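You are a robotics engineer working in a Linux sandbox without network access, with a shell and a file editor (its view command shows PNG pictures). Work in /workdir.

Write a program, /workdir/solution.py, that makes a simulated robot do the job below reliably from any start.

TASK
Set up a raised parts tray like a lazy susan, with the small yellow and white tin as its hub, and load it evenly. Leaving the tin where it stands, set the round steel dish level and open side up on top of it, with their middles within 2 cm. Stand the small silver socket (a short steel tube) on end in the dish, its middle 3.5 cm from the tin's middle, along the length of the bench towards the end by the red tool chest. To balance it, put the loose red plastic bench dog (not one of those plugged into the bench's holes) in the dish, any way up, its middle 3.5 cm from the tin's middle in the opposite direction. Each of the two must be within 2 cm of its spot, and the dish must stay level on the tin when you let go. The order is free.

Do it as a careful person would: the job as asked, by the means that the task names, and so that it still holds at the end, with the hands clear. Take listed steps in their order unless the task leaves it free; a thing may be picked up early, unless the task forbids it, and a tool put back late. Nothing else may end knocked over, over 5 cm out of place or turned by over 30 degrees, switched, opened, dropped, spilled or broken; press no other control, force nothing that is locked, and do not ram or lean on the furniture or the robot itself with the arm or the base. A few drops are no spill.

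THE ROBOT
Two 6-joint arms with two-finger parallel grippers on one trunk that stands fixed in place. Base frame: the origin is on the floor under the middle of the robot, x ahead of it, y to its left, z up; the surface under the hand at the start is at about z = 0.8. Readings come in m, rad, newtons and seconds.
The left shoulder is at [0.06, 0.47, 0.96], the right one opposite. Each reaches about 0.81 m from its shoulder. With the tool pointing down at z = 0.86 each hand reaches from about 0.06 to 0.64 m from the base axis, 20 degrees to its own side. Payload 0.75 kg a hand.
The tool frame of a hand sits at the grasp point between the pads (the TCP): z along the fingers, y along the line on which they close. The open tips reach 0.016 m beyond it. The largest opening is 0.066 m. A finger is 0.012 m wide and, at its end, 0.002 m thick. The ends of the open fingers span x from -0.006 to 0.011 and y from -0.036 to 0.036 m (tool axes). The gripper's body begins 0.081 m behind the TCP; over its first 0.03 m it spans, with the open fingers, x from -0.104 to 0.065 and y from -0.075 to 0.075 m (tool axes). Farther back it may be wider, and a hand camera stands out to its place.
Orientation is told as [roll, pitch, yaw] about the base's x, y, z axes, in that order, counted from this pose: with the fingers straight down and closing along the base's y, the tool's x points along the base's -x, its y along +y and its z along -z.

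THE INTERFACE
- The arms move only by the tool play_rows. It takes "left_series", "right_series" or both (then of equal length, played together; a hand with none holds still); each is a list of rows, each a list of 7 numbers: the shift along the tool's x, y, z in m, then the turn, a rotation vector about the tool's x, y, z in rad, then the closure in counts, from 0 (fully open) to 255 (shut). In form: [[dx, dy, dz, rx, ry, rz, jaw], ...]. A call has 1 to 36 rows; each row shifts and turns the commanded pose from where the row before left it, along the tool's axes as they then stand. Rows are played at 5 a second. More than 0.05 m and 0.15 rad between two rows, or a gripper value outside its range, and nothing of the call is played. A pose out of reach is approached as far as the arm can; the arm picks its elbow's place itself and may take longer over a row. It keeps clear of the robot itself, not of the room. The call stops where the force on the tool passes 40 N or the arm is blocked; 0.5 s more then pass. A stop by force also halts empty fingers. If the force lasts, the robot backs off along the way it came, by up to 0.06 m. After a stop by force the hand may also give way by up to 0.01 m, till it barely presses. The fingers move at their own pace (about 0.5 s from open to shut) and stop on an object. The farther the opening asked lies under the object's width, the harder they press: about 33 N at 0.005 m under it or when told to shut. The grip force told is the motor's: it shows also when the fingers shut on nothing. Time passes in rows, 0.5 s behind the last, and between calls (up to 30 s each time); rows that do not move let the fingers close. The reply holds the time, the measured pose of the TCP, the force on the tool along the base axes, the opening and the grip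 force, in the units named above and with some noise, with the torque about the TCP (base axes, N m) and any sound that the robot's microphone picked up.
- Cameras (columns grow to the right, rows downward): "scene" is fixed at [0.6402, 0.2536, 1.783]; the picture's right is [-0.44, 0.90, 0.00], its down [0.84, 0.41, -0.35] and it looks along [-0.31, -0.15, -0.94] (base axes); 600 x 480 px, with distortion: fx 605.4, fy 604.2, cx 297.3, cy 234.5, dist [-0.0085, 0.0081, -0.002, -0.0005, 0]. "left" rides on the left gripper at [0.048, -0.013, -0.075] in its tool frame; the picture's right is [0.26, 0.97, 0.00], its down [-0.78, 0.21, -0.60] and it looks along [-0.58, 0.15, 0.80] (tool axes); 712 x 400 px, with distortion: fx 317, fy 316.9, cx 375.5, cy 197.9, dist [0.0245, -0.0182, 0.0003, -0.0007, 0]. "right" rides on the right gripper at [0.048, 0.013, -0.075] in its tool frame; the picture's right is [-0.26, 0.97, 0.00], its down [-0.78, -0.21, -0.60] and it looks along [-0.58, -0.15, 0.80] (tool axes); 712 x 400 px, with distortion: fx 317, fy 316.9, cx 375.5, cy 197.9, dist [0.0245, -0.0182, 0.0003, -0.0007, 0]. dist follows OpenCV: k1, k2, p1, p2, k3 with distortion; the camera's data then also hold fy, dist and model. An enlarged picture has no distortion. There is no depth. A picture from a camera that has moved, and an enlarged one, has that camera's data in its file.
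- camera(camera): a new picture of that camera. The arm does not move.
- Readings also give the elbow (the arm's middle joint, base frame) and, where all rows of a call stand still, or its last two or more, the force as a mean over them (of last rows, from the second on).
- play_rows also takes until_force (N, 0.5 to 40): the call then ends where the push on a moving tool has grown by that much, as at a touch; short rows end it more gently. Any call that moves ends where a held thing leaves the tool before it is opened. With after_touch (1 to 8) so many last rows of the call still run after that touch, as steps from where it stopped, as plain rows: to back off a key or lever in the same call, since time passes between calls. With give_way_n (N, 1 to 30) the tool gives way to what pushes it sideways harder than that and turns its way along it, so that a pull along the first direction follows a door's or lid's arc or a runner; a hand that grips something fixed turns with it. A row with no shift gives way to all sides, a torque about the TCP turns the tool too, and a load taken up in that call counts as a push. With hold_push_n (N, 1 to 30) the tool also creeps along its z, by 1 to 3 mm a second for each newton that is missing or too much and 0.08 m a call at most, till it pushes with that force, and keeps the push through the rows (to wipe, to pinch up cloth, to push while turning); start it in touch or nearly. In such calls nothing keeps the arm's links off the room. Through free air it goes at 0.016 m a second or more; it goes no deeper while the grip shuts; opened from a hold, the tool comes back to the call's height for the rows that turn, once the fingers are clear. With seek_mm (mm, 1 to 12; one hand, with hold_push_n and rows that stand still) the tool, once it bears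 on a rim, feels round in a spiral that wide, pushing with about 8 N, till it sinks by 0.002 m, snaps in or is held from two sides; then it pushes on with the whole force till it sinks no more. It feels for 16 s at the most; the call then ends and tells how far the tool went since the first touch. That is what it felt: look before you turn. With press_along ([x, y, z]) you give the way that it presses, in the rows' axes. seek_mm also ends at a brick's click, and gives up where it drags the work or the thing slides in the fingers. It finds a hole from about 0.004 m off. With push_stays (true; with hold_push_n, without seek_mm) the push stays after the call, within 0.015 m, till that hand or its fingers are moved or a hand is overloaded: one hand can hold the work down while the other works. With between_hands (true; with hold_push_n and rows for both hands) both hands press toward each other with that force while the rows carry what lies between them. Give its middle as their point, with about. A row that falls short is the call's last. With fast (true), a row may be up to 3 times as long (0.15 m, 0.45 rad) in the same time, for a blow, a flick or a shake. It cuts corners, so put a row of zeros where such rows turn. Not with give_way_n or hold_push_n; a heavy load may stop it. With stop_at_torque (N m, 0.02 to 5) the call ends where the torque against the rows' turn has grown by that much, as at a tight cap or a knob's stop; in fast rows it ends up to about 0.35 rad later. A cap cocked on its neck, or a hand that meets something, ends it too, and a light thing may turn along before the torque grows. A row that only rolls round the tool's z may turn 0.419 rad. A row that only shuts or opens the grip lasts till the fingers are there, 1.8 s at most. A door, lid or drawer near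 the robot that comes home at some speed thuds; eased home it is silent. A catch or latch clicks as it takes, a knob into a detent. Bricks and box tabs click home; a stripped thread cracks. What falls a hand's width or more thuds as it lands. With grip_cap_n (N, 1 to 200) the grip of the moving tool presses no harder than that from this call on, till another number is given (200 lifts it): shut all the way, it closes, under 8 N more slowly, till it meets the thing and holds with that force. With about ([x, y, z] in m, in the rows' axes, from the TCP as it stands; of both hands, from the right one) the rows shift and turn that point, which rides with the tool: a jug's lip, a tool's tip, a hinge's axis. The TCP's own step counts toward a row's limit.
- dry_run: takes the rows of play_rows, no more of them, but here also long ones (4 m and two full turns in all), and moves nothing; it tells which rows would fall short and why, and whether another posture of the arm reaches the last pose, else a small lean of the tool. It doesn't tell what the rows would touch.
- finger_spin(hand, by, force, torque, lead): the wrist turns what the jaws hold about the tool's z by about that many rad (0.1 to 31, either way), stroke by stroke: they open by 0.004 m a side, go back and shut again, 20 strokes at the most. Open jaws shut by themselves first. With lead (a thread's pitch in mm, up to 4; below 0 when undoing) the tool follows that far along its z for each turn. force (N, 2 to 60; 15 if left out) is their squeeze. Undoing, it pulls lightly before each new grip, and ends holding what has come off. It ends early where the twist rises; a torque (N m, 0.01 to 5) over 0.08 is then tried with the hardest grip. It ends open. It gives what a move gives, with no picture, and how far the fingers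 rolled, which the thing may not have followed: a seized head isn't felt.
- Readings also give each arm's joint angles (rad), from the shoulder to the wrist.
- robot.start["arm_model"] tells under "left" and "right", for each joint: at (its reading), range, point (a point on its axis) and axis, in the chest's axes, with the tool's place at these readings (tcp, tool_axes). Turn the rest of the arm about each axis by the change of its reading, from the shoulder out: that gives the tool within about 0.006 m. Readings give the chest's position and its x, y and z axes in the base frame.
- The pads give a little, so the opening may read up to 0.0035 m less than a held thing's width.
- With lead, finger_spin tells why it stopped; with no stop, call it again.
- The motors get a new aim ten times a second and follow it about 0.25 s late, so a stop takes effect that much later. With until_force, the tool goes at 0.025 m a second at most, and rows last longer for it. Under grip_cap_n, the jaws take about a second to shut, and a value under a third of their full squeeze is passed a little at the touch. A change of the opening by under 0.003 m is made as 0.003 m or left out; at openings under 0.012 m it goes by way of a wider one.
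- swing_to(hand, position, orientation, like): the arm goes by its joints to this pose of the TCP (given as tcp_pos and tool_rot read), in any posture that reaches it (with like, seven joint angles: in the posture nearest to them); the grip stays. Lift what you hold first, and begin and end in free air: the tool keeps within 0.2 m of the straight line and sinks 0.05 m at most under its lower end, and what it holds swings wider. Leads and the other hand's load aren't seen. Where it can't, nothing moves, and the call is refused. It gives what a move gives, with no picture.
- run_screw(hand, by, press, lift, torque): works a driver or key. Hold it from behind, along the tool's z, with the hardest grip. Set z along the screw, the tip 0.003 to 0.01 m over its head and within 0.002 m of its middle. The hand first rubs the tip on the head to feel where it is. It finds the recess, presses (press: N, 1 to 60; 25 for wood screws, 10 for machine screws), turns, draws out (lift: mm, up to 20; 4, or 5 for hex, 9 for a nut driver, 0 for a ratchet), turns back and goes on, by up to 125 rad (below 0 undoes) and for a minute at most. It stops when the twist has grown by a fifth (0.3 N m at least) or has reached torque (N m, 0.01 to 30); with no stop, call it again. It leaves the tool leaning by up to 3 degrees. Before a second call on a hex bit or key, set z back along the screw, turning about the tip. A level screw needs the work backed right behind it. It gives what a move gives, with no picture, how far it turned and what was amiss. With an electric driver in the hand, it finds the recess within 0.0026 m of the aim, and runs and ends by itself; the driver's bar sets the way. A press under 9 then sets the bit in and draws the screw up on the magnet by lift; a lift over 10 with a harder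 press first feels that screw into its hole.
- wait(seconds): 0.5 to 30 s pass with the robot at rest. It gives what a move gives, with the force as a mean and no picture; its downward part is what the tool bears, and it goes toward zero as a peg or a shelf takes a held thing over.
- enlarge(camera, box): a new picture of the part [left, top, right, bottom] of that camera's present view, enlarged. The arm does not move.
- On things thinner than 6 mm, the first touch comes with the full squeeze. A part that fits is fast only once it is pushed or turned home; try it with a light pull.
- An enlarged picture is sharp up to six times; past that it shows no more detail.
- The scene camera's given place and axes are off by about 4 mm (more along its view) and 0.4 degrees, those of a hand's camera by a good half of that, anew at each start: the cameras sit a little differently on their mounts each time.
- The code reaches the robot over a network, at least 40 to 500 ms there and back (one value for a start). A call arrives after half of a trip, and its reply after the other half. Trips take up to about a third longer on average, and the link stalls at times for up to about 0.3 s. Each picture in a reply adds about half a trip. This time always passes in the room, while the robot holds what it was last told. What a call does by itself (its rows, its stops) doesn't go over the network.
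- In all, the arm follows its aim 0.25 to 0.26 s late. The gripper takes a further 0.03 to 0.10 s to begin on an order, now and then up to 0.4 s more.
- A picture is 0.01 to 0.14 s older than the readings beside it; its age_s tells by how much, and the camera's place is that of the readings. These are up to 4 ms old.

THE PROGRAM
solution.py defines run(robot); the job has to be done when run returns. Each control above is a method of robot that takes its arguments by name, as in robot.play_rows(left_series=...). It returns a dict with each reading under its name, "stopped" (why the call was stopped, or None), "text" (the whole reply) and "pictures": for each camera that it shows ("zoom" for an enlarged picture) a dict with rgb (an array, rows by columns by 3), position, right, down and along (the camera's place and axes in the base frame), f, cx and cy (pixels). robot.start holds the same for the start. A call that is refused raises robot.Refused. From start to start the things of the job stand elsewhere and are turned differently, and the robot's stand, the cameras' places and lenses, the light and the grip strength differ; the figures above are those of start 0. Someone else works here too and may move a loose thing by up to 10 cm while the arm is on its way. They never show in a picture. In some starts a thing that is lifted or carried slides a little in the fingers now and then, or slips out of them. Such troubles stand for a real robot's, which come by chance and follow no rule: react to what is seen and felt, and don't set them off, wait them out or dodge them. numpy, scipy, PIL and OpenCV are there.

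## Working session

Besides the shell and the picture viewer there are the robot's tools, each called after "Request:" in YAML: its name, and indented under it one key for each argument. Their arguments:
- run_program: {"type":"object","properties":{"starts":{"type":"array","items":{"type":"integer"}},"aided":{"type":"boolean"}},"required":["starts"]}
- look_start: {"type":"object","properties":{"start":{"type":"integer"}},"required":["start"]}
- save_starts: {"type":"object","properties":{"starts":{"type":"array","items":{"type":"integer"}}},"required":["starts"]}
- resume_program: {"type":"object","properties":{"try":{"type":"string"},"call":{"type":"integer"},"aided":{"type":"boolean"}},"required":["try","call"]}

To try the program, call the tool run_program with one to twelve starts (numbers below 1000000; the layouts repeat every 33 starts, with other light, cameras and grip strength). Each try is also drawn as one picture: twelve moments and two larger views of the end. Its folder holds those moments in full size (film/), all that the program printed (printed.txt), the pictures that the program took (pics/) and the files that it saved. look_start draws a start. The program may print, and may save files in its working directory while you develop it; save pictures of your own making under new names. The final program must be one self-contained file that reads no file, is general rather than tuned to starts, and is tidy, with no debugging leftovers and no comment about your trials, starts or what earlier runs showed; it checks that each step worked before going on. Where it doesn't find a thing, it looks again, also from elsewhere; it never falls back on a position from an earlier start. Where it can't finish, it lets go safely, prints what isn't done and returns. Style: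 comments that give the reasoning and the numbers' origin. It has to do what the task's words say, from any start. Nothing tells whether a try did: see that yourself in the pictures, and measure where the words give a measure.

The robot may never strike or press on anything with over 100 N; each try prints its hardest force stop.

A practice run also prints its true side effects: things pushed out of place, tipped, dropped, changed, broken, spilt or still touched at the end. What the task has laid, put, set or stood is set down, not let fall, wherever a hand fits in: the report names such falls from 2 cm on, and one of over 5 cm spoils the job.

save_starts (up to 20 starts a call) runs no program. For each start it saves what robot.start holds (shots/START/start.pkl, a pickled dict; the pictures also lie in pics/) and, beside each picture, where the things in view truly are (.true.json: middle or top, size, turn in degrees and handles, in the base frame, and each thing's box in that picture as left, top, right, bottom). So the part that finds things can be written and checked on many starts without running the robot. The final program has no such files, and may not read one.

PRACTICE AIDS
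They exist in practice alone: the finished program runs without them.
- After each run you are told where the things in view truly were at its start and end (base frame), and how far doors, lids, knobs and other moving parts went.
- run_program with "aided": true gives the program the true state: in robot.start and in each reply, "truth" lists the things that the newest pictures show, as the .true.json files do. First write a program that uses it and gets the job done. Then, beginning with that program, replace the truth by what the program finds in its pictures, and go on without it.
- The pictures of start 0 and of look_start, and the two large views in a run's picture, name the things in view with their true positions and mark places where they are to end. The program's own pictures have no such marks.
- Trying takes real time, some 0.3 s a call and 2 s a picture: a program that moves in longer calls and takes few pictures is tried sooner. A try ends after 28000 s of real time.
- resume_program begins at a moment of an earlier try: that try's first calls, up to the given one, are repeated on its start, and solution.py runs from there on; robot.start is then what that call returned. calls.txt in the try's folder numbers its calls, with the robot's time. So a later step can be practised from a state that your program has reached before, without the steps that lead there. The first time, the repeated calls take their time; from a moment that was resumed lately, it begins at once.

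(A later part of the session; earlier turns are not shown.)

```bash
cd /workdir && cat src/5_job.py
```

```text
# The robot stands at the bench's long edge, and the red tool chest is at the end on its left.
TO_CHEST = np.array([0.0, 1.0, 0.0])
OFFSETS = {"dish": 0 * TO_CHEST, "socket": SPOT_RADIUS * TO_CHEST, "dog": -SPOT_RADIUS * TO_CHEST}
LOADS = ("socket", "dog")
HIGH = BENCH + 0.17                  # a TCP at this height passes over the loaded dish on the tin
ROUNDS = 10                          # the job takes 4 to 7 when nothing goes wrong


class Survey:
    """Where the four things are, and the ways to find that out."""

    def __init__(self, robot):
        self.robot = robot
        self.overview = View(robot.start["pictures"]["scene"])
        self.grain = GrainMap()
        self.hands = [Hand(robot, side, self.grain) for side in ("left", "right")]
        self.things = {}                 # each thing as last seen
        self.close_ups = {}              # the picture in which it was last found
        self.backdrop = []               # the first pictures of the bench, with the four things blanked out
        self.random = np.random.default_rng(0)

    def others(self, name):
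        return [thing for thing in self.things.values() if thing.name != name]

    def travel(self, hand, goal, speed=0.2):
        things = self.others(hand.held.name if hand.held else None)
        hand.follow(route(hand, hand.pose, goal, hand.held, hand.opening, things), speed)

    def park(self, hand):
        """Fold an arm back over the platform, out of the scene camera's view and the other arm's way."""
        inward = -np.sign(hand.shoulder[1])
        rest = Pose(hand.shoulder + [0, 0.25 * inward, 0.09], attitude(inward * np.pi / 2))
        if apart(hand.pose.place, rest.place) > 0.04:
            if self.things or hand.pose.place[2] < HIGH:
                self.travel(hand, rest)
            hand.swing(rest)

    def enlarge(self, centre, factor):
        size = np.array([self.overview.width, self.overview.height])
        box = np.rint(size / factor)
        corner = np.clip(np.rint(centre - box / 2), 0, size - box)
        return View(self.robot.enlarge(camera="scene", box=[int(v) for v in (*corner, *corner + box)])["pictures"]["zoom"])

    def close_up(self, name, place):
        return self.enlarge(self.overview.project(place), 3.5 if name == "dish" else 6)

    def tiles(self):
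        """Threefold enlargements of the bench within reach; they also go into the grain map."""
        size = np.array([self.overview.width, self.overview.height])
        views = []
        for i, j in np.ndindex(3, 3):
            pixels = (np.array(list(np.ndindex(5, 5))) / 4 + (i, j)) * size / 3
            x, y, _ = self.overview.on_level(pixels, BENCH).T
            if np.any((x > 0.28) & (x < 0.7) & (np.abs(y) < 0.65)):
                views.append(self.enlarge(pixels.mean(0), 2.9))
                self.grain.add(views[-1])
        return views

    def peer(self, place, unlike=None):
        """A hand's picture of a place from 0.2 m to one side, low enough to see under the raised dish.

        The view is mostly along the bench, where there is wood to match; chance varies it from
        time to time. unlike: an earlier view, from which this one is to differ by 60 degrees.
        """
        tools = [Pose(turn(yaw * UP) @ [-0.2, 0, HIGH] + place * [1, 1, 0], attitude(yaw)) for yaw in YAWS]
        costs = np.array([hand.strain(tools) for hand in self.hands]) ** 2 + 0.5 * np.abs(np.cos(YAWS))
        if unlike:
            costs += 2 * (apart(stacked(tools)[0], place + 0.2 * unit((unlike.pose.place - place) * [1, 1, 0])) < 0.2)
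        side, index = np.unravel_index(np.argmin(costs + 0.15 * self.random.random(costs.shape)), costs.shape)
        hand = self.hands[side]
        hand.set_openings(WIDEST)
        self.travel(hand, tools[index])
        view = hand.look()
        self.park(hand)
        if hand.located:
            self.grain.add(view)
        return view

    def support_under(self, name, view, near):
        """The height of the surface that a thing seen towards near stands on."""
        below = self.things.get({"dish": "tin", "tin": None}.get(name, "dish"))
        if below:
            height = below.top if name == "dish" else below.foot + FLOOR_HEIGHT
            if apart(view.on_level(view.project(near), height + 0.02), below.place) < DISH_RADIUS:
                return height
        return BENCH

    def is_fixture(self, name, place):
        """Whether something else of this thing's colour was there from the first: a hole, a pen, a crank."""
        points = (place + ring(0.003, 0, 6))[None]
        return any(tile.sample((tile.red if name == "dog" else tile.grey) * tile.clear, points).mean() > 0.5
                   for tile in self.backdrop)

    def has_room(self, thing):
        """The dog's peg and the dish's wall have edges like the socket's, but it cannot be inside them."""
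        return thing.name != "socket" or all(other.distance(thing.to_world(rod(0.004, -0.01, 0.01))).min() > 0
                                             for other in self.others("socket"))

    def candidates(self, name, tiles, side_views):
        """Fits of a thing wherever it may be, at ever greater effort, each with its picture."""
        def closely(places):
            for place in places:
                view = self.close_up(name, place)
                yield fit_resting(name, [view], place, self.support_under(name, view, place), 0.005), view

        def new(views, count):
            return [place for place in sightings(name, views, 20) if not self.is_fixture(name, place)][:count]

        yield from closely(new(tiles(), 5))
        if name == "socket" and "dish" in self.things:
            yield from closely(sockets_in(self.things["dish"], self.close_ups["dish"], 4))
        # From the side, something beyond the bench may pass for a thing on it; a second view tells them apart.
        for view in side_views():
            for place in new([view], 2):
                support = self.support_under(name, view, place)
                thing = fit_resting(name, [view], place, support, 0.005)
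                if thing.certainty > 0:
                    yield fit_resting(name, [view, self.peer(thing.place, view)], thing.place, support, 0.005), view

    def find(self, name, tiles, side_views):
        """A thing where it was last seen or put, if the picture bears that out; else the best fit anywhere."""
        best = None
        if name in self.things:
            last = self.things[name]
            view = self.close_ups[name] = self.close_up(name, last.place)
            same = refine_resting(last, [view], 0.004)
            best = fit_resting(name, [view], last.place, self.support_under(name, view, last.place), 0.005)
            # From one side, the dog on its peg and on its head look much alike; so a change must fit clearly better.
            if same.certainty > 0 and apart(same.place, last.place) < 0.015 and same.fit > best.fit - 0.06:
                return same
            if not self.has_room(best):
                best = None
            elif best.certainty > 1:
                return best
        for thing, view in self.candidates(name, tiles, side_views):
            if self.has_room(thing) and (not best or thing.certainty > best.certainty):
                best, self.close_ups[name] = thing, view
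                if best.certainty > 1:
                    break
        return best if best and best.certainty > 0 else None

    def check_tin(self):
        """Measure the tin under the dish, from the side; where it can't be made out, the last measure stands."""
        dish = self.things["dish"]
        view = self.peer(dish.place)
        guesses = [self.things["tin"]] + [Thing.resting("tin", place, BENCH) for place in dish.place + ring(0.015, 0, 6)[1:]]
        tin = max((refine(guess, [view], (0.006, 0.006, 0), rate=rate_tin_foot) for guess in guesses), key=lambda tin: tin.fit)
        if tin.fit > 0.6 and apart(tin.place, self.things["tin"].place) > 0.004:
            self.things["tin"] = tin

    def survey(self):
        """Find all four things afresh; one that is nowhere to be seen is forgotten."""
        tiles = functools.cache(self.tiles)
        side_views = functools.cache(lambda: [self.peer(np.array([0.45, y, BENCH])) for y in (-0.5, -0.17, 0.17, 0.5)])
        for name in ("dish", "tin", "dog", "socket"):
            if name == "tin" and "dish" in self.things and self.things["dish"].foot > BENCH + 0.03:
                continue                 # it is under the dish
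            thing = self.find(name, tiles, side_views)
            self.things.pop(name, None)
            if thing:
                self.things[name] = thing
        if len(self.things) == 4 and not self.backdrop:
            self.backdrop = tiles()
            for tile in self.backdrop:
                for thing in self.things.values():
                    tile.hide(thing.points)


class Job(Survey):
    tin_checked = False                  # whether the tin was measured since the dish came onto it

    def spot(self, name):
        """Where a thing belongs: the point of the tin's top or the dish's floor under its middle."""
        tin = self.things["tin"]
        return tin.place + OFFSETS[name] + UP * (TIN_HEIGHT / 2 + (name != "dish") * FLOOR_HEIGHT)

    def is_done(self, name):
        """Whether a thing is at its spot, with 6 mm of the tolerance kept for the error of measuring it."""
        if name not in self.things or "tin" not in self.things:
            return False
        thing, spot = self.things[name], self.spot(name)
        return (apart(thing.place, spot) < TOLERANCE - 0.006 and abs(thing.foot - spot[2]) < 0.01
                and (name == "dog" or thing.lean < 0.1))

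    def left_to_do(self):
        return [name for name in ("dish",) + LOADS if not self.is_done(name)]

    # Choosing the next move

    def raised_dish(self):
        return Thing.resting("dish", self.spot("dish"), self.spot("dish")[2])

    def free_spots(self, name, room, cost):
        """Spots on bare wood with this much room all round a thing, by rising cost and 7 cm apart."""
        radius = DISH_RADIUS if name == "dish" else 0.035
        spots = level_grid(np.arange(0.3, 0.53, 0.02), np.arange(-0.56, 0.57, 0.02), BENCH).reshape(-1, 3)
        keep = self.grain.is_wood(spots[:, None] + np.vstack([ring(r, 0) for r in np.linspace(0, radius, 4)])).mean(1) > 0.97
        for thing in self.others(name) + [self.raised_dish()] * (name != "dish" and "tin" in self.things):
            keep &= apart(spots, thing.place) > radius + room + apart(thing.points, thing.place).max()
        chosen = []
        for spot in spots[keep][np.argsort(cost(spots[keep]))]:
            if all(apart(spot, other) > 0.07 for other in chosen):
                chosen.append(spot)
        return chosen

    def plan_for(self, name):
        """The next move that brings a thing towards its spot: straight there, or to a better place on the bench."""
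        thing, spot = self.things[name], self.spot(name)
        later = self.others(name)
        hidden = False
        if name != "dish" and not self.is_done("dish"):
            dish = self.raised_dish()
            later = [dish if other.name == "dish" else other for other in later]
            hidden = apart(self.overview.on_level(self.overview.project(thing.place), dish.top), dish.place) < DISH_RADIUS + 0.03
        best = None if hidden else best_plan(self.hands, thing, spot, later)
        # Handling a thing once more counts as 1, and no way through the bench comes under 2.5 in all.
        least = best.cost if best else np.inf
        if least > 2.5:
            middle = np.mean([hand.shoulder for hand in self.hands], 0)
            for halt in self.free_spots(name, 0.04, lambda spots: apart(spots, middle) + np.abs(spots[:, 1]))[:6]:
                first = best_plan(self.hands, thing, halt, self.others(name))
                second = first and best_plan(self.hands, Thing.resting(name, halt, BENCH), spot, later)
                if second and first.cost + second.cost + 1 < least:
                    best, least = first, first.cost + second.cost + 1
        return best

    def next_plan(self):
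        """The dish first, but before it any load that has to change places on the bench."""
        to_do = self.left_to_do()
        for name in ("tin", "dish"):
            if name not in self.things:
                raise Setback(f"the {name} is not to be seen")
        for name in LOADS:
            plan = name in to_do and name in self.things and self.plan_for(name)
            if plan and ("dish" not in to_do or plan.spot[2] == BENCH):
                return plan
        plan = "dish" in to_do and self.plan_for("dish")
        if not plan:
            raise Setback(f"no hand can get at the {' or the '.join(to_do)}")
        return plan

    # Handling

    def confirm(self, thing, view):
        """Fit a resting thing to a new picture; it must still be where it was, and about as plain to see."""
        seen = refine_resting(thing, [view], 0.003)
        if seen.fit < 0.65 * thing.fit or apart(seen.place, thing.place) > 0.01:
            raise Setback(f"the {thing.name} is not where it was")
        self.things[thing.name] = seen
        return seen

    def pick(self, plan):
        hand, name = plan.hand, plan.thing.name
        hand.failures.append(plan.grasp)             # until it has worked
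        hand.set_openings(WIDEST)
        self.travel(hand, plan.grasp.tool.backed(HOVER))
        view = hand.look()
        if not hand.errors.any():
            raise Setback(f"the {hand.side} hand's picture does not match the bench")

        # Seen from two sides, the way the thing rests is certain; and the arm's errors are now known.
        thing = fit_resting(name, [self.close_ups[name], view], plan.thing.place, plan.thing.foot, 0.003)
        thing = self.confirm(replace(thing, fit=max(thing.fit, 0.8 * plan.thing.fit)), view)
        hand.failures.pop()
        plan = best_plan([hand], thing, plan.spot, self.others(name)) or replace(plan, cost=np.inf)
        hand.failures.append(plan.grasp)
        if plan.cost == np.inf:
            raise Setback(f"the {hand.side} hand cannot take the {name}")

        grip = thing.relative(plan.grasp.tool)
        hand.set_openings(plan.grasp.opening)
        self.travel(hand, plan.grasp.tool.backed(0.06), 0.1)
        for distance in (0.03, 0):
            thing = self.confirm(thing, hand.look())
            hand.move(thing.carry(grip).backed(distance), 0.05)
        thing = self.confirm(thing, hand.look())
        if np.linalg.norm(hand.pose.place - thing.carry(grip).place) > 0.003:
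            hand.move(thing.carry(grip), 0.03)

        hand.grip(plan.grasp.width)
        if not hand.grips or abs(hand.opening - plan.grasp.width) > 0.006:
            raise Setback(f"the fingers have not closed on the {name}")
        # The fingers have slid it along their closing line, to the middle.
        held = hand.pose.relative(thing)
        hand.held = held.shifted(held.carry(grip).to_world(PINCH) * [0, -1, 0])
        hand.failures.pop()
        hand.follow([hand.pose.shifted(0.02 * UP)], 0.05)
        self.check_hold(hand)

    def check_hold(self, hand):
        """See that the thing is still held, and whether it has slid down or turned between the fingers.

        The dark socket does not show well enough in the fingers for that; lowering it by touch allows for a slide.
        """
        name = hand.held.name
        if not hand.grips:
            raise Setback(f"the {name} has slipped out")
        views = [hand.look()]
        if name == "socket":
            return
        thing, pinch = hand.pose.carry(hand.held), hand.pose.carry(Pose(PINCH))
        if name == "dish":
            views.append(self.close_up(name, thing.place))
        still = refine(thing, views, (0.0008, 0.0008, 0.0008), (0.01, 0.01, 0.01), pinch, 6)
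        down = unit(pinch.axes[:, 1] * pinch.axes[2, 1] - UP)         # along the pads
        droop = 0.08 if name == "dish" else 0.02
        slid = max((refine(thing.shifted(slide * down), views, (0.003, 0.001, 0.004), (droop, 0.1, 0.02), pinch, 12)
                    for slide in (0, 0.012)), key=lambda thing: thing.fit)
        hand.held = hand.pose.relative(slid if slid.fit > still.fit + 0.04 else still)

    def set_down(self, hand, spot):
        name = hand.held.name
        tool, _ = best_set_down(hand, hand.pose, hand.held, min(WIDEST, hand.opening + PLAY), spot, self.others(name))
        if not tool:
            raise Setback(f"the {hand.side} hand cannot set the {name} down")

        # Halt at full height short of the spot, where a thing that has slid cannot strike the tin or the dish.
        way = route(hand, hand.pose, tool.shifted(CLEARANCE[name] * UP), hand.held, hand.opening, self.others(name))
        halt = max([0] + [i for i, pose in enumerate(way) if apart(pose.to_world(hand.held.place), spot) > 0.13])
        hand.follow(way[:halt + 1], 0.12)
        self.check_hold(hand)
        tool = min(set_downs(hand.held, spot, YAWS), key=tool.angle_to)
        self.travel(hand, tool.shifted(CLEARANCE[name] * UP), 0.1)
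        self.check_hold(hand)
        tool = min(set_downs(hand.held, spot, YAWS), key=tool.angle_to)
        hand.move(tool.shifted(0.018 * UP), 0.04)
        hand.look()
        tool = min(set_downs(hand.held, spot, YAWS), key=tool.angle_to)

        # In free air the hand keeps within 3 mm of its aim; 4.5 mm behind it, the thing rests with a few newtons.
        for height in np.arange(0.014, -0.016, -0.003):
            hand.follow([tool.shifted(height * UP)], 0.02, learn=0)
            if hand.pose.place[2] > tool.place[2] + height + 0.0045:
                break
        else:
            raise Setback(f"the {name} finds nothing to rest on")
        self.things[name] = hand.pose.carry(hand.held).set_on(spot[2])
        self.withdraw(hand)

    def withdraw(self, hand):
        """Let go of whatever rests between the fingers, and draw them back along their length."""
        if hand.grips:
            hand.let_go()
        if hand.pose.place[2] < HIGH:
            hand.follow([hand.pose.backed(distance) for distance in (0.01, 0.03, 0.06)], 0.06)

    def clear_hands(self):
        """Put a thing that is still held on the nearest free wood, and park both arms."""
        for hand in self.hands:
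            if hand.held and hand.grips:
                name, place = hand.held.name, hand.pose.to_world(hand.held.place)
                spots = [spot for spot in self.free_spots(name, 0.02, lambda spots: apart(spots, place))[:8]
                         if best_set_down(hand, hand.pose, hand.held, hand.opening + PLAY, spot, self.others(name))[0]]
                self.set_down(hand, spots[0] if spots else self.things[name].place * [1, 1, 0] + BENCH * UP)
            hand.held = None
            if hand.pose.place[2] < BENCH + 0.13 or hand.grips:
                self.withdraw(hand)
            self.park(hand)

    def run(self):
        for _ in range(ROUNDS):
            try:
                self.clear_hands()
                self.survey()
                if self.is_done("dish") and not self.tin_checked:
                    self.check_tin()
                    self.tin_checked = True
                if not self.left_to_do():
                    print("The dish is on the tin, with the socket and the dog at their spots.")
                    return
                plan = self.next_plan()
                self.tin_checked = plan.thing.name != "dish" and self.is_done("dish")
                self.pick(plan)
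                self.set_down(plan.hand, plan.spot)
            except (Setback, self.robot.Refused) as setback:
                print(f"Setback: {setback}.")
        print(f"Not done: the {' and the '.join(self.left_to_do())}.")


def run(robot):
    Job(robot).run()
```

```bash
cd /workdir && cat dev/harness.py dev/scenario.py dev/build.py dev/brief.sh dev/show.py dev/t_plan.py solution.py; ls runs
```

```text
"""Runs dev/sol.py with recording: trace.txt (text), log.pkl (pictures, fits, truth)."""
import sys, os, time, pickle, traceback, shutil, importlib.util
import numpy as np, cv2
shutil.copy('/workdir/dev/sol.py','sol_used.txt')
spec=importlib.util.spec_from_file_location('sol','/workdir/dev/sol.py'); sol=importlib.util.module_from_spec(spec); sys.modules['sol']=sol; spec.loader.exec_module(sol)
from sol import *
np.set_printoptions(precision=1,suppress=True,linewidth=200)
N=dict(dish='steel parts dish',tin='small wax polish tin',socket='thirteen millimetre socket',dog='bench dog')
LOG=[]; OUT=open('trace.txt','w'); S=dict(truth={},t=0,pic=0,calls=0,depth=0)
def say(*a): print(f"[{S['t']:5.1f} c{S['calls']} p{S['pic']}]",*a,file=OUT,flush=True)
def mm(v): return np.round(np.asarray(v)*1e3,1)
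HANDS=[]
class Rec:
    def __init__(s,robot): s.r=robot; s.start=robot.start; s.Refused=robot.Refused; s.note(robot.start)
    def note(s,r):
        S['t']=r.get('time',S['t'])
        for t in r.get('truth',[]):
            o=S['truth'].get(t['name']); held=[h.held.name for h in HANDS if h.held]
            if o and t['name'] in N.values() and t['name'] not in [N[n] for n in held] and (np.linalg.norm(np.array(t['centre'])-o['centre'])>0.004 or abs(t['tilt']-o['tilt'])>6):
                say('MOVED',t['name'],o['centre'],'->',t['centre'],'tilt',t['tilt'],'since pic',o['at'])
            S['truth'][t['name']]=dict(t,at=S['pic'])
    def __getattr__(s,name):
        def call(**kw):
            r=getattr(s.r,name)(**kw); S['calls']+=1
            if r.get('pictures'):
                S['pic']+=1; k,p=next(iter(r['pictures'].items()))
                s.note(r); LOG.append(dict(kind='pic',n=S['pic'],cam=kw.get('camera'),zoom=k=='zoom',pic=dict(p,rgb=cv2.imencode('.png',np.asarray(p['rgb']))[1]),truth=dict(S['truth']),t=S['t']))
            else: s.note(r)
            if r.get('stopped'): say('STOPPED',r['stopped'])
            for line in r['text'].split('\n'):
                if 'sound' in line or 'heard' in line: say('SOUND',line)
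            return r
        return call
def truth(name):
    t=S['truth'].get(N[name]); return t
def tdesc(th):
    t=truth(th.name)
    o=f"{th.name} fit {th.fit:.2f} at {mm(th.place)} foot {mm(th.foot)} lean {np.degrees(th.lean):.1f}"
    if t: o+=f" | true{'' if t['at']==S['pic'] else '(old)'} d {mm(th.place-t['centre'])} foot {t['foot_top_z'][0]*1e3:.0f} tilt {t['tilt']}"
    return o
def wrap(obj,name,after,before=None):
    f=getattr(obj,name)
    def g(*a,**k):
        b=before(*a,**k) if before else None
        r=f(*a,**k); after(r,b,*a,**k); return r
    setattr(obj,name,g)
wrap(Hand,'__init__',lambda r,b,h,*a:HANDS.append(h))
def rec_fit(th,tag,views): LOG.append(dict(kind='fit',n=S['pic'],tag=tag,name=th.name,place=th.place,axes=th.axes,fit=th.fit,cam=(views[-1].pose.place,views[-1].pose.axes)))
def enter(*a,**k): S['depth']+=1
def a_rest(r,b,name,views,*a,**k): S['depth']-=1; say('  rest',tdesc(r)); rec_fit(r,'rest',views)
def a_ref(r,b,thing,views,*a,**k):
    if not S['depth']: say('  fit',tdesc(r),'moved',mm(r.place-thing.place),f'{np.degrees(r.angle_to(thing)):.1f}'); rec_fit(r,'fit',views)
wrap(sol,'fit_resting',a_rest,enter); wrap(sol,'refine',a_ref)
def a_look(r,b,h,*a,**k):
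    say(f' look {h.side} located {h.located} pose {mm(h.pose.place)} jump {mm(h.pose.place-b.place)} {np.degrees(h.pose.angle_to(b)):.1f}deg errors {mm(h.errors)}')
    LOG.append(dict(kind='look',n=S['pic'],side=h.side,located=h.located,pose=(h.pose.place,h.pose.axes),mount=(h.mount.place,h.mount.axes),opening=h.opening,joints=h.joints,errors=h.errors,held=h.held and (h.held.name,h.held.place,h.held.axes)))
wrap(Hand,'look',a_look,lambda h,*a,**k:h.pose)
def a_follow(r,b,h,poses,*a,**k):
    say(f' follow {h.side} n {len(poses)} to {mm(poses[-1].place)} err {mm(h.pose.place-poses[-1].place)} {np.degrees(h.pose.angle_to(poses[-1])):.1f}deg q {np.round(h.joints,2).tolist()} sag {mm(h.sag).round().astype(int).tolist()}')
    LOG.append(dict(kind='move',side=h.side,before=b,goal=h.angles(poses),joints=h.joints,aim=h.inverse([h.aim])[0],sag=h.sag,held=h.held and h.held.name))
wrap(Hand,'follow',a_follow,lambda h,*a,**k:(h.joints,h.inverse([h.aim])[0]))
wrap(Hand,'set_openings',lambda r,b,h,*o,**k:say(f' jaw {h.side} {o[-1]*1e3:.0f} -> {h.opening*1e3:.1f} force {h.squeeze} shift {mm(h.pose.place-b.place)}'),lambda h,*a,**k:h.pose)
def a_hold(r,b,job,h,*a,**k):
    if not h.held: return
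    t=truth(h.held.name); o=''
    if t and 'off' in S:
        loc=h.pose.to_local(np.array(t['centre'])+S['off']); o=f"true {mm(loc)} err {mm(h.held.place-loc)} tilt {t['tilt']} foot {t['foot_top_z'][0]}"
    say(f'  HELD {h.held.name} {mm(h.held.place)} lean {np.degrees(h.pose.carry(h.held).lean):.0f} width {h.opening*1e3:.1f} |',o)
def a_survey(r,b,job):
    if 'off' not in S and truth('tin') and 'tin' in job.things: S['off']=(job.things['tin'].place-truth('tin')['centre'])*[1,1,0]
    say('SURVEYED',' '.join(f"{t.name} {t.fit:.2f}"+(f" {mm(t.place-truth(t.name)['centre']-S['off'])}" if truth(t.name) and 'off' in S else f" at {mm(t.place)}") for t in job.things.values()))
wrap(Job,'survey',a_survey)
wrap(Job,'check_tin',lambda r,b,job:say('TIN moved',mm(job.things['tin'].place-b.place),f"fit {job.things['tin'].fit:.2f}",'err',mm(job.things['tin'].place-truth('tin')['centre']-S['off']) if 'off' in S else ''),lambda job:job.things['tin'])
wrap(Job,'withdraw',lambda *a:None,lambda job,h:h.held and say('RELEASE',h.held.name,f"foot over support {mm(h.pose.carry(h.held).foot-job.things[h.held.name].foot)}"))
wrap(Job,'check_hold',a_hold)
def a_plan(p,b,job):
    if p: say(f'PLAN {p.thing.name} {p.hand.side} cost {p.cost:.2f} spot {mm(p.spot)} tilt {np.degrees(np.arccos(-p.grasp.tool.axes[2,2])):.0f} width {p.grasp.width}')
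wrap(Job,'next_plan',a_plan)
for n in ('pick','set_down','peer'): wrap(Job,n,lambda *a,**k:None,lambda *a,n=n,**k:say(n.upper()))
def both(*a): say('PRINT',*a); print(*a)
sol.print=both
def run(robot):
    t=time.time(); c=time.process_time()
    try:
        if os.path.exists('/workdir/dev/scenario.py'):
            g=dict(globals()); exec(open('/workdir/dev/scenario.py').read(),g); g['scenario'](Rec(robot))
        else: sol.run(Rec(robot))
    except Exception: say(traceback.format_exc()); print(traceback.format_exc()[-600:])
    finally:
        pickle.dump(LOG,open('log.pkl','wb')); print(f"sim {S['t']:.0f}s real {time.time()-t:.0f}s cpu {time.process_time()-c:.0f}s pics {S['pic']}")
START=int(os.getcwd().split('start')[-1])
# start: (thing, which check_hold after the pick lets it go)
DROPS={2:('socket',1),4:('socket',2),6:('socket',0),8:('dish',1),9:('dog',1),10:('socket',1),11:('dish',2),12:('socket',2)}
def scenario(robot):
    what=DROPS.get(START%33); f=Job.check_hold; n=[0]
    def check_hold(job,hand):
        if what and hand.held.name==what[0]:
            n[0]+=1
            if n[0]==what[1]+1:
                say('PRINT scenario drop')
                if what[0]=='socket' and what[1]!=1:
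                    p=hand.pose; hand.follow([Pose(p.place+.005*UP,p.axes@turn([0,.45,0]))],.05)
                robot.play_rows(**{hand.side+'_series':[[0,0,0,0,0,0,255-int(255*(hand.opening+.012)/WIDEST)]]*4}); hand.set_openings(0)
        f(job,hand)
    Job.check_hold=check_hold
    sol.run(robot)
import glob,sys
src='\n\n'.join(open(f).read().rstrip('\n')+'\n' for f in sorted(glob.glob('/workdir/src/[0-9]_*.py')))
open('/workdir/dev/sol.py','w').write(src)
if len(sys.argv)>1:
    open('/workdir/solution.py','w').write(src if sys.argv[1]=='final' else "import sys; sys.path.insert(0,'/workdir/dev')\nfrom harness import run\n")
#!/bin/bash
for d in /workdir/runs/$1*; do echo "== $d"; grep -E 'SURVEYED|PLAN|HELD|TIN|RELEASE|PRINT|STOP|SOUND|MOVED|Error|located False' $d/trace.txt | sed 's/ pose .*//' | cut -c1-190; done
"""show.py RUN n,n,a-b [cols] [width]: the logged pictures with the fits drawn in."""
import sys; sys.path.insert(0,'/workdir/dev')
from sol import *
import pickle,glob
from sheet import sheet
def load(run):
    d=run if run.startswith('runs') else sorted(glob.glob(f'/workdir/runs/{run}*'))[-1]
    return pickle.load(open(d+'/log.pkl','rb'))
def picture(e): return dict(e['pic'],rgb=cv2.imdecode(e['pic']['rgb'],1))
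def draw(im,v,th,col=(0,255,0)):
    if th.name=='dish': L=[ring(DISH_RADIUS,DISH_HEIGHT/2-.0005,90),ring(FLOOR_RADIUS,FLOOR_HEIGHT-DISH_HEIGHT/2,90)]
    elif th.name=='tin': L=[ring(TIN_RADIUS,TIN_HEIGHT/2,60),ring(STICKER_RADIUS,STICKER_HEIGHT-TIN_HEIGHT/2)]
    elif th.name=='socket': L=[ring(SOCKET_RADIUS,h*SOCKET_HEIGHT/2) for h in(1,-1)]
    else: L=[]
    P=[v.project(th.to_world(l)) for l in L] or [cv2.convexHull(v.project(th.to_world(p)).astype(np.float32)) for p in PARTS['dog']]
    for p in P: cv2.polylines(im,[np.clip(p*16,-1e6,1e6).astype(np.int32)],True,col,1,16,4)
def numbers(a): return [n for part in a.split(',') for n in (range(int(part.split('-')[0]),int(part.split('-')[-1])+1))]
def view_of(L,n):
    e=[e for e in L if e['kind']=='pic' and e['n']==n][0]; v=View(picture(e))
    k=[k for k in L if k['kind']=='look' and k['n']==n]
    if k:
        k=k[0]; v.pose=Pose(*k['mount'])
        for f in(1,-1):
            for part in finger_hulls(k['opening'],f): v.hide(part)
        v.pose=Pose(*k['pose']).carry(Pose(*k['mount']))
    return v,e,k
if __name__=='__main__':
    L=load(sys.argv[1]); ims=[];lab=[]
    for n in numbers(sys.argv[2]):
        e=[e for e in L if e['kind']=='pic' and e['n']==n]
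        if not e: continue
        v=View(picture(e[0])); im=np.uint8(255*(v.rgb/255)**.75); t=str(n)
        for f in [f for f in L if f['kind']=='fit' and f['n']==n][-3:]:
            draw(im,v.seen_from(Pose(*f['cam'])),Thing(f['place'],f['axes'],f['name'])); t+=f" {f['name']} {f['fit']:.2f}"
        ims.append(im); lab.append(t)
    sheet(ims,'/workdir/view/a.png',int(sys.argv[3]) if len(sys.argv)>3 else 3,int(sys.argv[4]) if len(sys.argv)>4 else 500,lab)
import sys; sys.path.insert(0,'/workdir/dev')
from sol import *
import pickle,json,time
np.set_printoptions(precision=2,suppress=True,linewidth=160)
N=dict(dish='steel parts dish',tin='small wax polish tin',socket='thirteen millimetre socket',dog='bench dog')
class Fake:
    def __init__(s,start): s.start=start
def desc(h,t): return f't{np.degrees(np.arccos(min(1,-t.axes[2,2]))):2.0f} s{h.strain([t])[0]:.1f}'
def setup(i):
    s=pickle.load(open(f'shots/{i}/start.pkl','rb')); T={}
    for c in('left','right','scene'): T.update({t['name']:t for t in json.load(open(f'shots/{i}/pics/000_{c}.true.json'))['things']})
    job=Job(Fake(s)); job.things={k:Thing.resting(k,T[n]['centre'],BENCH,yaw=np.radians(T[n]['yaw'])) for k,n in N.items() if n in T}
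    job.grain.known[int((.28-.15)/.0005):int((.535-.15)/.0005)]=True
    for h in job.hands:
        inward=-np.sign(h.shoulder[1]); h.joints=h.angles([Pose(h.shoulder+[0,.25*inward,.09],attitude(inward*np.pi/2))])[0]
    return job
def play(job):
    o='';t0=time.time()
    for _ in range(7):
        if not job.left_to_do(): break
        try: p=job.next_plan()
        except Setback as e: o+=f' | {e}'; break
        k=p.thing.name; held=p.grasp.tool.relative(p.thing)
        tool,_=best_set_down(p.hand,p.grasp.tool.shifted(.02*UP),held,p.grasp.opening,p.spot,job.others(k))
        o+=f' | {k} {p.hand.side[0]} {p.cost:.1f} {desc(p.hand,p.grasp.tool)}>{desc(p.hand,tool)}'+(f' HALT {p.spot[:2]}' if p.spot[2]==BENCH else '')
        job.things[k]=tool.carry(held)
    return o+f' {time.time()-t0:.0f}s'
if __name__=='__main__':
    for i in map(int,sys.argv[1:]): print(f'{i:2d}',play(setup(i)),flush=True)
import sys; sys.path.insert(0,'/workdir/dev')
from harness import run
002_start0
003_start0
003_start13
003_start17
004_start1
004_start2
005_start2
006_start17
007_start2
008_start11
008_start2
008_start5
008_start8
009_start2
009_start3
009_start5
010_start3
010_start5
010_start7
010_start9
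011_start0
011_start1
011_start17
011_start3
011_start5
011_start7
012_start10
012_start2
012_start4
012_start6
012_start8
012_start9
```

```bash
cd /workdir && cat dev/mkset.py dev/t_col.py dev/t_light.py dev/t_all.py dev/t_false.py dev/sheet.py dev/crop.py | head -150; ls runs/012_start8 runs/012_start8/pics | head -20
```

```text
"""Collect scene close-ups with truth (in the map frame) from runs: dev/set.pkl"""
import sys; sys.path.insert(0,'/workdir/dev')
from show import *
N=dict(dish='steel parts dish',tin='small wax polish tin',socket='thirteen millimetre socket',dog='bench dog')
out=[]
for d in sorted(glob.glob('/workdir/runs/*')):
    if int(d.split('/')[-1][:3])<11: continue
    L=load('runs/'+d.split('/')[-1]); pics={e['n']:e for e in L if e['kind']=='pic'}
    f0=min(e['pic']['f'] for e in pics.values() if e['zoom'])/2.9
    tin=max([e for e in L if e['kind']=='fit' and e['name']=='tin' and e['n']<16],key=lambda e:e['fit'])
    off=(tin['place']-pics[tin['n']]['truth'][N['tin']]['centre'])*[1,1,0]
    seen=set()
    for n,e in pics.items():
        if not e['zoom'] or e['pic']['f']<3.2*f0: continue
        v=View(picture(e)); T={k:dict(e['truth'][m],place=np.array(e['truth'][m]['centre'])+off) for k,m in N.items() if m in e['truth']}
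        for k in T:
            p=v.project(T[k]['place'])
            if T[k]['at']==n and np.abs(p-(300,240)).max()<100 and (k=='dish')==(e['pic']['f']<5*f0):
                key=(k,tuple(np.round(np.r_[[T[j]['centre'] for j in T if apart(T[j]['place'],T[k]['place'])<.1]].ravel()/.006)))
                if key not in seen:
                    seen.add(key); out.append(dict(run=d.split('/')[-1],n=n,name=k,pic=e['pic'],T=T))
pickle.dump(out,open('/workdir/dev/set.pkl','wb'))
import collections
print(collections.Counter((o['name'],o['run'],round(o['T'][o['name']]['foot_top_z'][0],2),o['T'][o['name']]['tilt']>30) for o in out if o['name'] in('socket','dog')))
import sys; sys.path.insert(0,'/workdir/dev')
from show import *
import json,os
np.set_printoptions(precision=2,suppress=True,linewidth=170)
N=dict(dish='steel parts dish',tin='small wax polish tin',socket='thirteen millimetre socket',dog='bench dog')
rows=[]
for i in sorted(map(int,os.listdir('shots'))):
    s=pickle.load(open(f'shots/{i}/start.pkl','rb')); v=View(s['pictures']['scene'])
    T={t['name']:t for t in json.load(open(f'shots/{i}/pics/000_scene.true.json'))['things']}
    r,g,b=cv2.split(blur(v.rgb,1.0)); W=(r-b)/(r+6); H=(g-b)/(np.maximum(r-b,0)+3)
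    grid=level_grid(np.arange(.33,.52,.004),np.arange(-.35,.35,.004),.8); w=v.sample(W,grid); h=v.sample(H,grid); R=v.sample(r,grid); m=(w>.33)&(h>.2)
    row=[i,*np.percentile(R[m],[10,90]),*np.percentile(w[m],[10,50,90]),*np.percentile(h[m],[10,50,90])]
    def at(name,z,score):
        if N[name] not in T: return [np.nan]*2
        c=T[N[name]]['centre']; G=level_grid(c[0]+np.arange(-.02,.02,.001),c[1]+np.arange(-.02,.02,.001),z)
        k=np.unravel_index(v.sample(blur(score,2),G).argmax(),G.shape[:2]); return [v.sample(W,G)[k],v.sample(H,G)[k]]
    row+=at('dog',.841,(r-g)/(r+g+12))+at('tin',.869,(g-b)/(r+6)*ramp(H,.6,.75))
    rows.append(row)
rows=np.array(rows); print('start R10 R90 | wood warmth | wood hue | dog w h | sticker w h')
for c,sg in((7,1),(4,1),(10,-1),(9,1),(11,1),(12,1)):
    print('by col',c); print(rows[np.argsort(np.nan_to_num(sg*rows[:,c],nan=9))[:5]])
import sys; sys.path.insert(0,'/workdir/dev')
from show import *
import json,os
N=dict(dish='steel parts dish',tin='small wax polish tin',socket='thirteen millimetre socket',dog='bench dog')
ims=[];lab=[]
for i in sorted(map(int,os.listdir('shots'))):
    s=pickle.load(open(f'shots/{i}/start.pkl','rb')); v=View(s['pictures']['scene'])
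    T={t['name']:t for t in json.load(open(f'shots/{i}/pics/000_scene.true.json'))['things']}
    g=level_grid(np.arange(.25,.6,.0025),np.arange(-.42,.46,.0025),.82)
    ims.append(np.uint8(v.sample(v.rgb,g))); lab.append(str(i))
sheet(ims,'/workdir/view/a.png',6,330,lab)
import sys; sys.path.insert(0,'/workdir/dev')
from t_sock import *
rng=np.random.default_rng(1)
def test2(tag):
    print(tag)
    for name in('dish','tin','socket'):
        f=[];e=[];cnt={}
        for o in D:
            T=o['T']
            if o['name']!=name or T[name]['tilt']>3 or (name=='socket' and T[name]['centre'][2]>.88) or (name=='tin' and T['dish']['centre'][2]>.85): continue
            key=(o['run'],T[name]['centre'][2]>.86); cnt[key]=cnt.get(key,0)+1
            if cnt[key]>2: continue
            v=View(picture(o)); p=T[name]['place']
            s=fit_resting(name,[v],p+[.005,-.004,0],T[name]['foot_top_z'][0],.005); f.append(s.fit); e.append(apart(s.place,p)*1e3)
        print(' ',name,np.array(f)); print('   err',np.array(e).round(1))
test2('old')
View.edges=edges
for h,k in((.02,.7),(.03,.5)):
    P.update(h=h,k=k); test2(str(P))
"""Refit every distinct logged 'rest' fit of the scene close-ups; list true and false fits."""
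import sys; sys.path.insert(0,'/workdir/dev')
from show import *
import collections
N=dict(dish='steel parts dish',tin='small wax polish tin',socket='thirteen millimetre socket',dog='bench dog')
R=collections.defaultdict(list)
for d in sorted(sum([glob.glob('/workdir/runs/'+a+'*') for a in sys.argv[1:]],[])):
    L=load('runs/'+d.split('/')[-1]); pics={e['n']:e for e in L if e['kind']=='pic'}; seen=set()
    for f in L:
        if f['kind']=='fit' and f['tag']=='rest' and pics[f['n']]['zoom']:
            key=(f['name'],*np.round(f['place']/.02)); e=pics[f['n']]
            if key in seen or len(seen)>60: continue
            seen.add(key); v=View(picture(e)); foot=Thing(f['place'],f['axes'],f['name']).foot
            t=fit_resting(f['name'],[v],f['place'],foot,.005); T=e['truth'][N[t.name]]
            true=np.linalg.norm(t.place-T['centre'])<.025
            R[(t.name,'dish' if foot>.805 else 'bench','lying' if t.name=='socket' and t.lean>.5 else '',true)].append((round(t.fit,2),d[-2:],f['n'],*np.round(t.place[:2],2).tolist()))
for k in sorted(R): print(k,len(R[k]),sorted(R[k],reverse=not k[3])[:7])
import pickle,sys,numpy as np,cv2
def sheet(ims,out,cols=3,w=600,labels=None):
    t=[]
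    for i,a in enumerate(ims):
        if a.ndim==2: a=np.dstack([a]*3)
        b=cv2.resize(np.ascontiguousarray(a),(w,int(a.shape[0]*w/a.shape[1])),interpolation=cv2.INTER_AREA)
        if labels: cv2.putText(b,str(labels[i]),(4,16),0,.5,(0,255,255),1)
        t.append(b)
    rows=[t[i:i+cols] for i in range(0,len(t),cols)]
    H=[max(b.shape[0] for b in r) for r in rows]
    o=np.zeros((sum(H),cols*w,3),np.uint8); y=0
    for r,h in zip(rows,H):
        for j,b in enumerate(r): o[y:y+b.shape[0],j*w:(j+1)*w]=b
        y+=h
    cv2.imwrite(out,o[...,::-1])
if __name__=='__main__':
    L=pickle.load(open(sys.argv[1]+'/log.pkl','rb'))
    L=[e for e in L if any(k in e['tag'] for k in sys.argv[2].split(','))]
    sheet([e['pic']['rgb'] for e in L],'/workdir/view/a.png',int(sys.argv[3]) if len(sys.argv)>3 else 3,int(sys.argv[4]) if len(sys.argv)>4 else 500,[e['tag']+' '+e['cam'] for e in L])
"""crop.py RUN:n ... : crops about the tool point of hand pictures, with fits (green first, magenta later) and truth (cyan middle)."""
import sys; sys.path.insert(0,'/workdir/dev')
from show import *
ims=[];lab=[];cache={}
for a in sys.argv[1:]:
    run,ns=a.split(':'); L=cache.setdefault(run,load(run))
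    for n in numbers(ns):
        v,e,k=view_of(L,n)
        if not k: continue
        c=v.project(Pose(*k['pose']).to_world([0,0,0.008])); Z=3; R=70
        M=np.array([[Z,0,-(c[0]-R)*Z],[0,Z,-(c[1]-R)*Z]])
        im=cv2.warpAffine(np.uint8(255*(v.rgb/255)**.7),M,(2*R*Z,2*R*Z),flags=cv2.INTER_CUBIC)
        z=copy.copy(v); pr=v.project; z.project=lambda p:(pr(p)-(c-R))*Z
        cl=cv2.warpAffine(v.clear,M,im.shape[1::-1]); im[cv2.Canny(np.uint8(cl*255),50,100)>0]=(255,255,0)
        t=f'{run[-2:]}:{n}'
        for f,col in zip([f for f in L if f['kind']=='fit' and f['n']==n][-2:],((0,255,0),(255,0,255))):
            draw(im,z,Thing(f['place'],f['axes'],f['name']),col); t+=f" {f['fit']:.2f}"
        ims.append(im); lab.append(t)
sheet(ims,'/workdir/view/a.png',4,400,lab)
runs/012_start8:
calls.txt
film
film.png
log.pkl
pics
printed.txt
sol_used.txt
solution.py
trace.txt

runs/012_start8/pics:
000_left.json
000_left.png
000_right.json
000_right.png
000_scene.json
000_scene.png
003_zoom.json
003_zoom.png
```

```bash
cd /workdir && for s in 2 10; do dev/brief.sh 012_start$s | head -32 | cut -c1-170; done
```

```text
== /workdir/runs/012_start2
[  3.5 c13 p11] SURVEYED dish 0.82 [-0.4  1.   0. ] tin 0.79 [0. 0. 0.] dog 0.96 [0.8 0.2 0.5] socket 1.15 [0.9 0.1 0. ]
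[  3.5 c13 p11] PLAN dish left cost 0.91 spot [317.1  40.3 872. ] tilt 20 width 0.002
[ 25.1 c24 p15] MOVED steel parts dish [0.434, 0.326, 0.821] -> [0.43, 0.328, 0.823] tilt 2 since pic 15
[ 26.3 c27 p17]   HELD dish [ 9.5 61.6 35.1] lean 1 width 2.5 | true [ 9.2 61.2 34.1] err [0.2 0.4 0.9] tilt 1 foot 0.817
[ 31.1 c30 p19]   HELD dish [ 8.6 62.1 35.9] lean 1 width 2.5 | true [ 8.4 61.5 35.5] err [0.2 0.6 0.4] tilt 0 foot 0.904
[ 36.0 c32 p20]  look left located False
[ 36.0 c33 p21]   HELD dish [ 8.5 63.3 37.7] lean 1 width 2.5 | true [ 9.1 62.4 37.1] err [-0.6  0.9  0.6] tilt 1 foot 0.911
[ 39.5 c35 p22]  look left located False
[ 49.8 c44 p22] RELEASE dish foot over support -4.2
[ 58.1 c51 p25] SURVEYED tin 0.79 [0. 0. 0.] dish 0.75 [ 1.2 -0.4  0.9] dog 0.96 [0.8 0.2 0.5] socket 1.15 [0.9 0.2 0. ]
[ 71.5 c56 p26] TIN moved [0. 0. 0.] fit 0.79 err [0. 0. 0.]
[ 71.5 c56 p26] PLAN socket right cost 1.29 spot [317.1  75.3 886. ] tilt 15 width 0.018
[ 94.0 c69 p31]   HELD socket [ 3.3 -0.   7.2] lean 0 width 15.9 | true [ 3.8 -0.   6.7] err [-0.5  0.   0.5] tilt 1 foot 0.821
[ 98.1 c70 p31] PRINT scenario drop
[ 99.5 c71 p31] SOUND heard: thud
[100.5 c72 p31] PRINT Setback: the socket has slipped out.
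[107.7 c84 p41] SURVEYED tin 0.79 [0. 0. 0.] dish 0.75 [ 1.2 -0.5  0.9] dog 0.96 [0.8 0.2 0.5] socket 1.10 [-0.2  0.   0. ]
[107.7 c84 p41] PLAN socket right cost 1.36 spot [317.1  75.3 886. ] tilt 20 width 0.018
[118.4 c86 p41] MOVED bench dog [0.453, -0.124, 0.82] -> [0.455, -0.069, 0.829] tilt 102 since pic 41
[118.4 c87 p42] MOVED bench dog [0.455, -0.069, 0.829] -> [0.454, -0.052, 0.827] tilt 120 since pic 41
[120.9 c88 p42] MOVED bench dog [0.454, -0.052, 0.827] -> [0.461, -0.039, 0.813] tilt 90 since pic 42
[133.1 c99 p46]   HELD socket [ 4.2 -0.   7.7] lean 0 width 15.8 | true [ 4.8 -0.2  7.1] err [-0.6  0.2  0.6] tilt 1 foot 0.819
[135.4 c101 p47]   HELD socket [ 4.2 -0.   7.7] lean 0 width 15.8 | true [4.7 0.1 7. ] err [-0.5 -0.1  0.7] tilt 1 foot 0.93
[139.2 c103 p48]  look right located False
[139.2 c103 p48]   HELD socket [ 4.2 -0.   7.7] lean 0 width 15.8 | true [ 3.  -2.2  6.9] err [1.2 2.1 0.8] tilt 1 foot 0.911
[141.4 c105 p49]  look right located False
[150.3 c113 p49] RELEASE socket foot over support -2.1
[159.3 c127 p59] SURVEYED tin 0.79 [0. 0. 0.] dish 0.75 [ 1.2 -0.3  0.9] dog 0.99 [0.5 0.5 0.5] socket 0.84 [0.2 0.6 0.1]
[159.3 c127 p59] PRINT Setback: no hand can get at the dog.
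[159.3 c130 p62] SURVEYED tin 0.79 [0. 0. 0.] dish 0.75 [ 1.2 -0.3  0.9] dog 0.99 [0.5 0.5 0.5] socket 0.81 [0.1 0.7 0.1]
[159.3 c130 p62] PRINT Setback: no hand can get at the dog.
== /workdir/runs/012_start10
[  3.7 c13 p11] SURVEYED dish 0.76 [-1.1 -0.6  0. ] tin 0.83 [0. 0. 0.] dog 0.99 [-0.4  0.3  0.5] socket 1.11 [0.1 2.5 0. ]
[  3.7 c13 p11] PLAN dish left cost 0.92 spot [323.4  23.1 872. ] tilt 20 width 0.002
[ 27.7 c27 p17]   HELD dish [  0.7 -61.1  35.5] lean 1 width 2.4 | true [ -0.3 -60.7  34.6] err [ 1.  -0.4  0.9] tilt 1 foot 0.814
[ 32.0 c30 p19]   HELD dish [  0.1 -61.7  38.6] lean 0 width 2.4 | true [ -1.  -63.3  34.8] err [1.1 1.6 3.9] tilt 1 foot 0.902
[ 36.9 c33 p21]   HELD dish [  0.7 -60.9  44.4] lean 2 width 2.2 | true [  0.5 -61.   42.2] err [0.3 0.1 2.1] tilt 2 foot 0.912
[ 49.4 c43 p22] RELEASE dish foot over support -1.6
[ 59.2 c50 p25] SURVEYED tin 0.83 [0. 0. 0.] dish 0.73 [-0.3  0.   0.5] dog 0.99 [-0.4  0.3  0.5] socket 1.13 [0.1 2.4 0. ]
[ 72.1 c55 p26] TIN moved [0. 0. 0.] fit 0.83 err [0. 0. 0.]
[ 72.1 c55 p26] PLAN socket right cost 1.21 spot [323.4  58.1 886. ] tilt 15 width 0.018
[ 93.7 c68 p31]   HELD socket [ 1.6 -0.   7.4] lean 0 width 17.4 | true [ 0.4 -1.7  6.3] err [1.3 1.7 1.1] tilt 0 foot 0.822
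[ 97.7 c69 p31] PRINT scenario drop
[ 99.2 c70 p31] MOVED bench dog [0.397, -0.091, 0.82] -> [0.418, -0.058, 0.813] tilt 90 since pic 31
[ 99.2 c70 p31] SOUND heard: thud
[100.7 c71 p31] PRINT Setback: the socket has slipped out.
[229.8 c129 p57] SURVEYED tin 0.83 [0. 0. 0.] dish 0.71 [-0.2  0.1  0.5] dog 1.02 [-0.3  0.9  0.5]
[229.8 c129 p57] PLAN dog right cost 2.53 spot [323.4 -11.9 886. ] tilt 30 width 0.044
[253.2 c142 p62]   HELD dog [-8.7 -0.7  4. ] lean 88 width 44.1 | true [-8.1  0.1  0.6] err [-0.7 -0.8  3.4] tilt 90 foot 0.822
[255.8 c144 p63]   HELD dog [-8.4 -0.7  4.3] lean 87 width 44.1 | true [-8.   0.2  0.1] err [-0.4 -0.9  4.2] tilt 90 foot 0.935
[260.2 c146 p64]   HELD dog [-7.7 -0.3  3.4] lean 89 width 44.1 | true [-7.5 -0.8  2.6] err [-0.2  0.5  0.7] tilt 93 foot 0.908
[269.5 c155 p65] RELEASE dog foot over support 1.0
[385.0 c209 p89] SURVEYED tin 0.83 [0. 0. 0.] dish 0.72 [-0.3 -0.3  0.5] dog 1.03 [0.8 0.5 0.6]
[385.0 c209 p89] PRINT Setback: no hand can get at the socket.
[489.5 c257 p113] SURVEYED tin 0.83 [0. 0. 0.] dish 0.71 [-0.3 -0.3  0.5] dog 1.04 [0.7 0.5 0.6] socket 0.50 [89.5 17.  87. ]
[489.5 c257 p113] PRINT Setback: no hand can get at the socket.
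[631.5 c320 p140] SURVEYED tin 0.83 [0. 0. 0.] dish 0.71 [-0.3 -0.3  0.5] dog 1.03 [0.8 0.6 0.6] socket 0.49 [89.5 16.9 87. ]
[631.5 c320 p140] PRINT Setback: no hand can get at the socket.
[725.8 c369 p165] SURVEYED tin 0.83 [0. 0. 0.] dish 0.72 [-0.3 -0.3  0.5] dog 1.03 [0.7 0.5 0.6]
[725.8 c369 p165] PRINT Setback: no hand can get at the socket.
[810.4 c412 p188] SURVEYED tin 0.83 [0. 0. 0.] dish 0.71 [-0.1 -0.4  0.5] dog 1.04 [0.7 0.5 0.6] socket 0.49 [43.  -8.1 87. ]
[810.4 c412 p188] PLAN socket right cost 3.67 spot [323.4  58.1 886. ] tilt 45 width 0.018
[818.8 c415 p189] PRINT Setback: the socket is not where it was.
```

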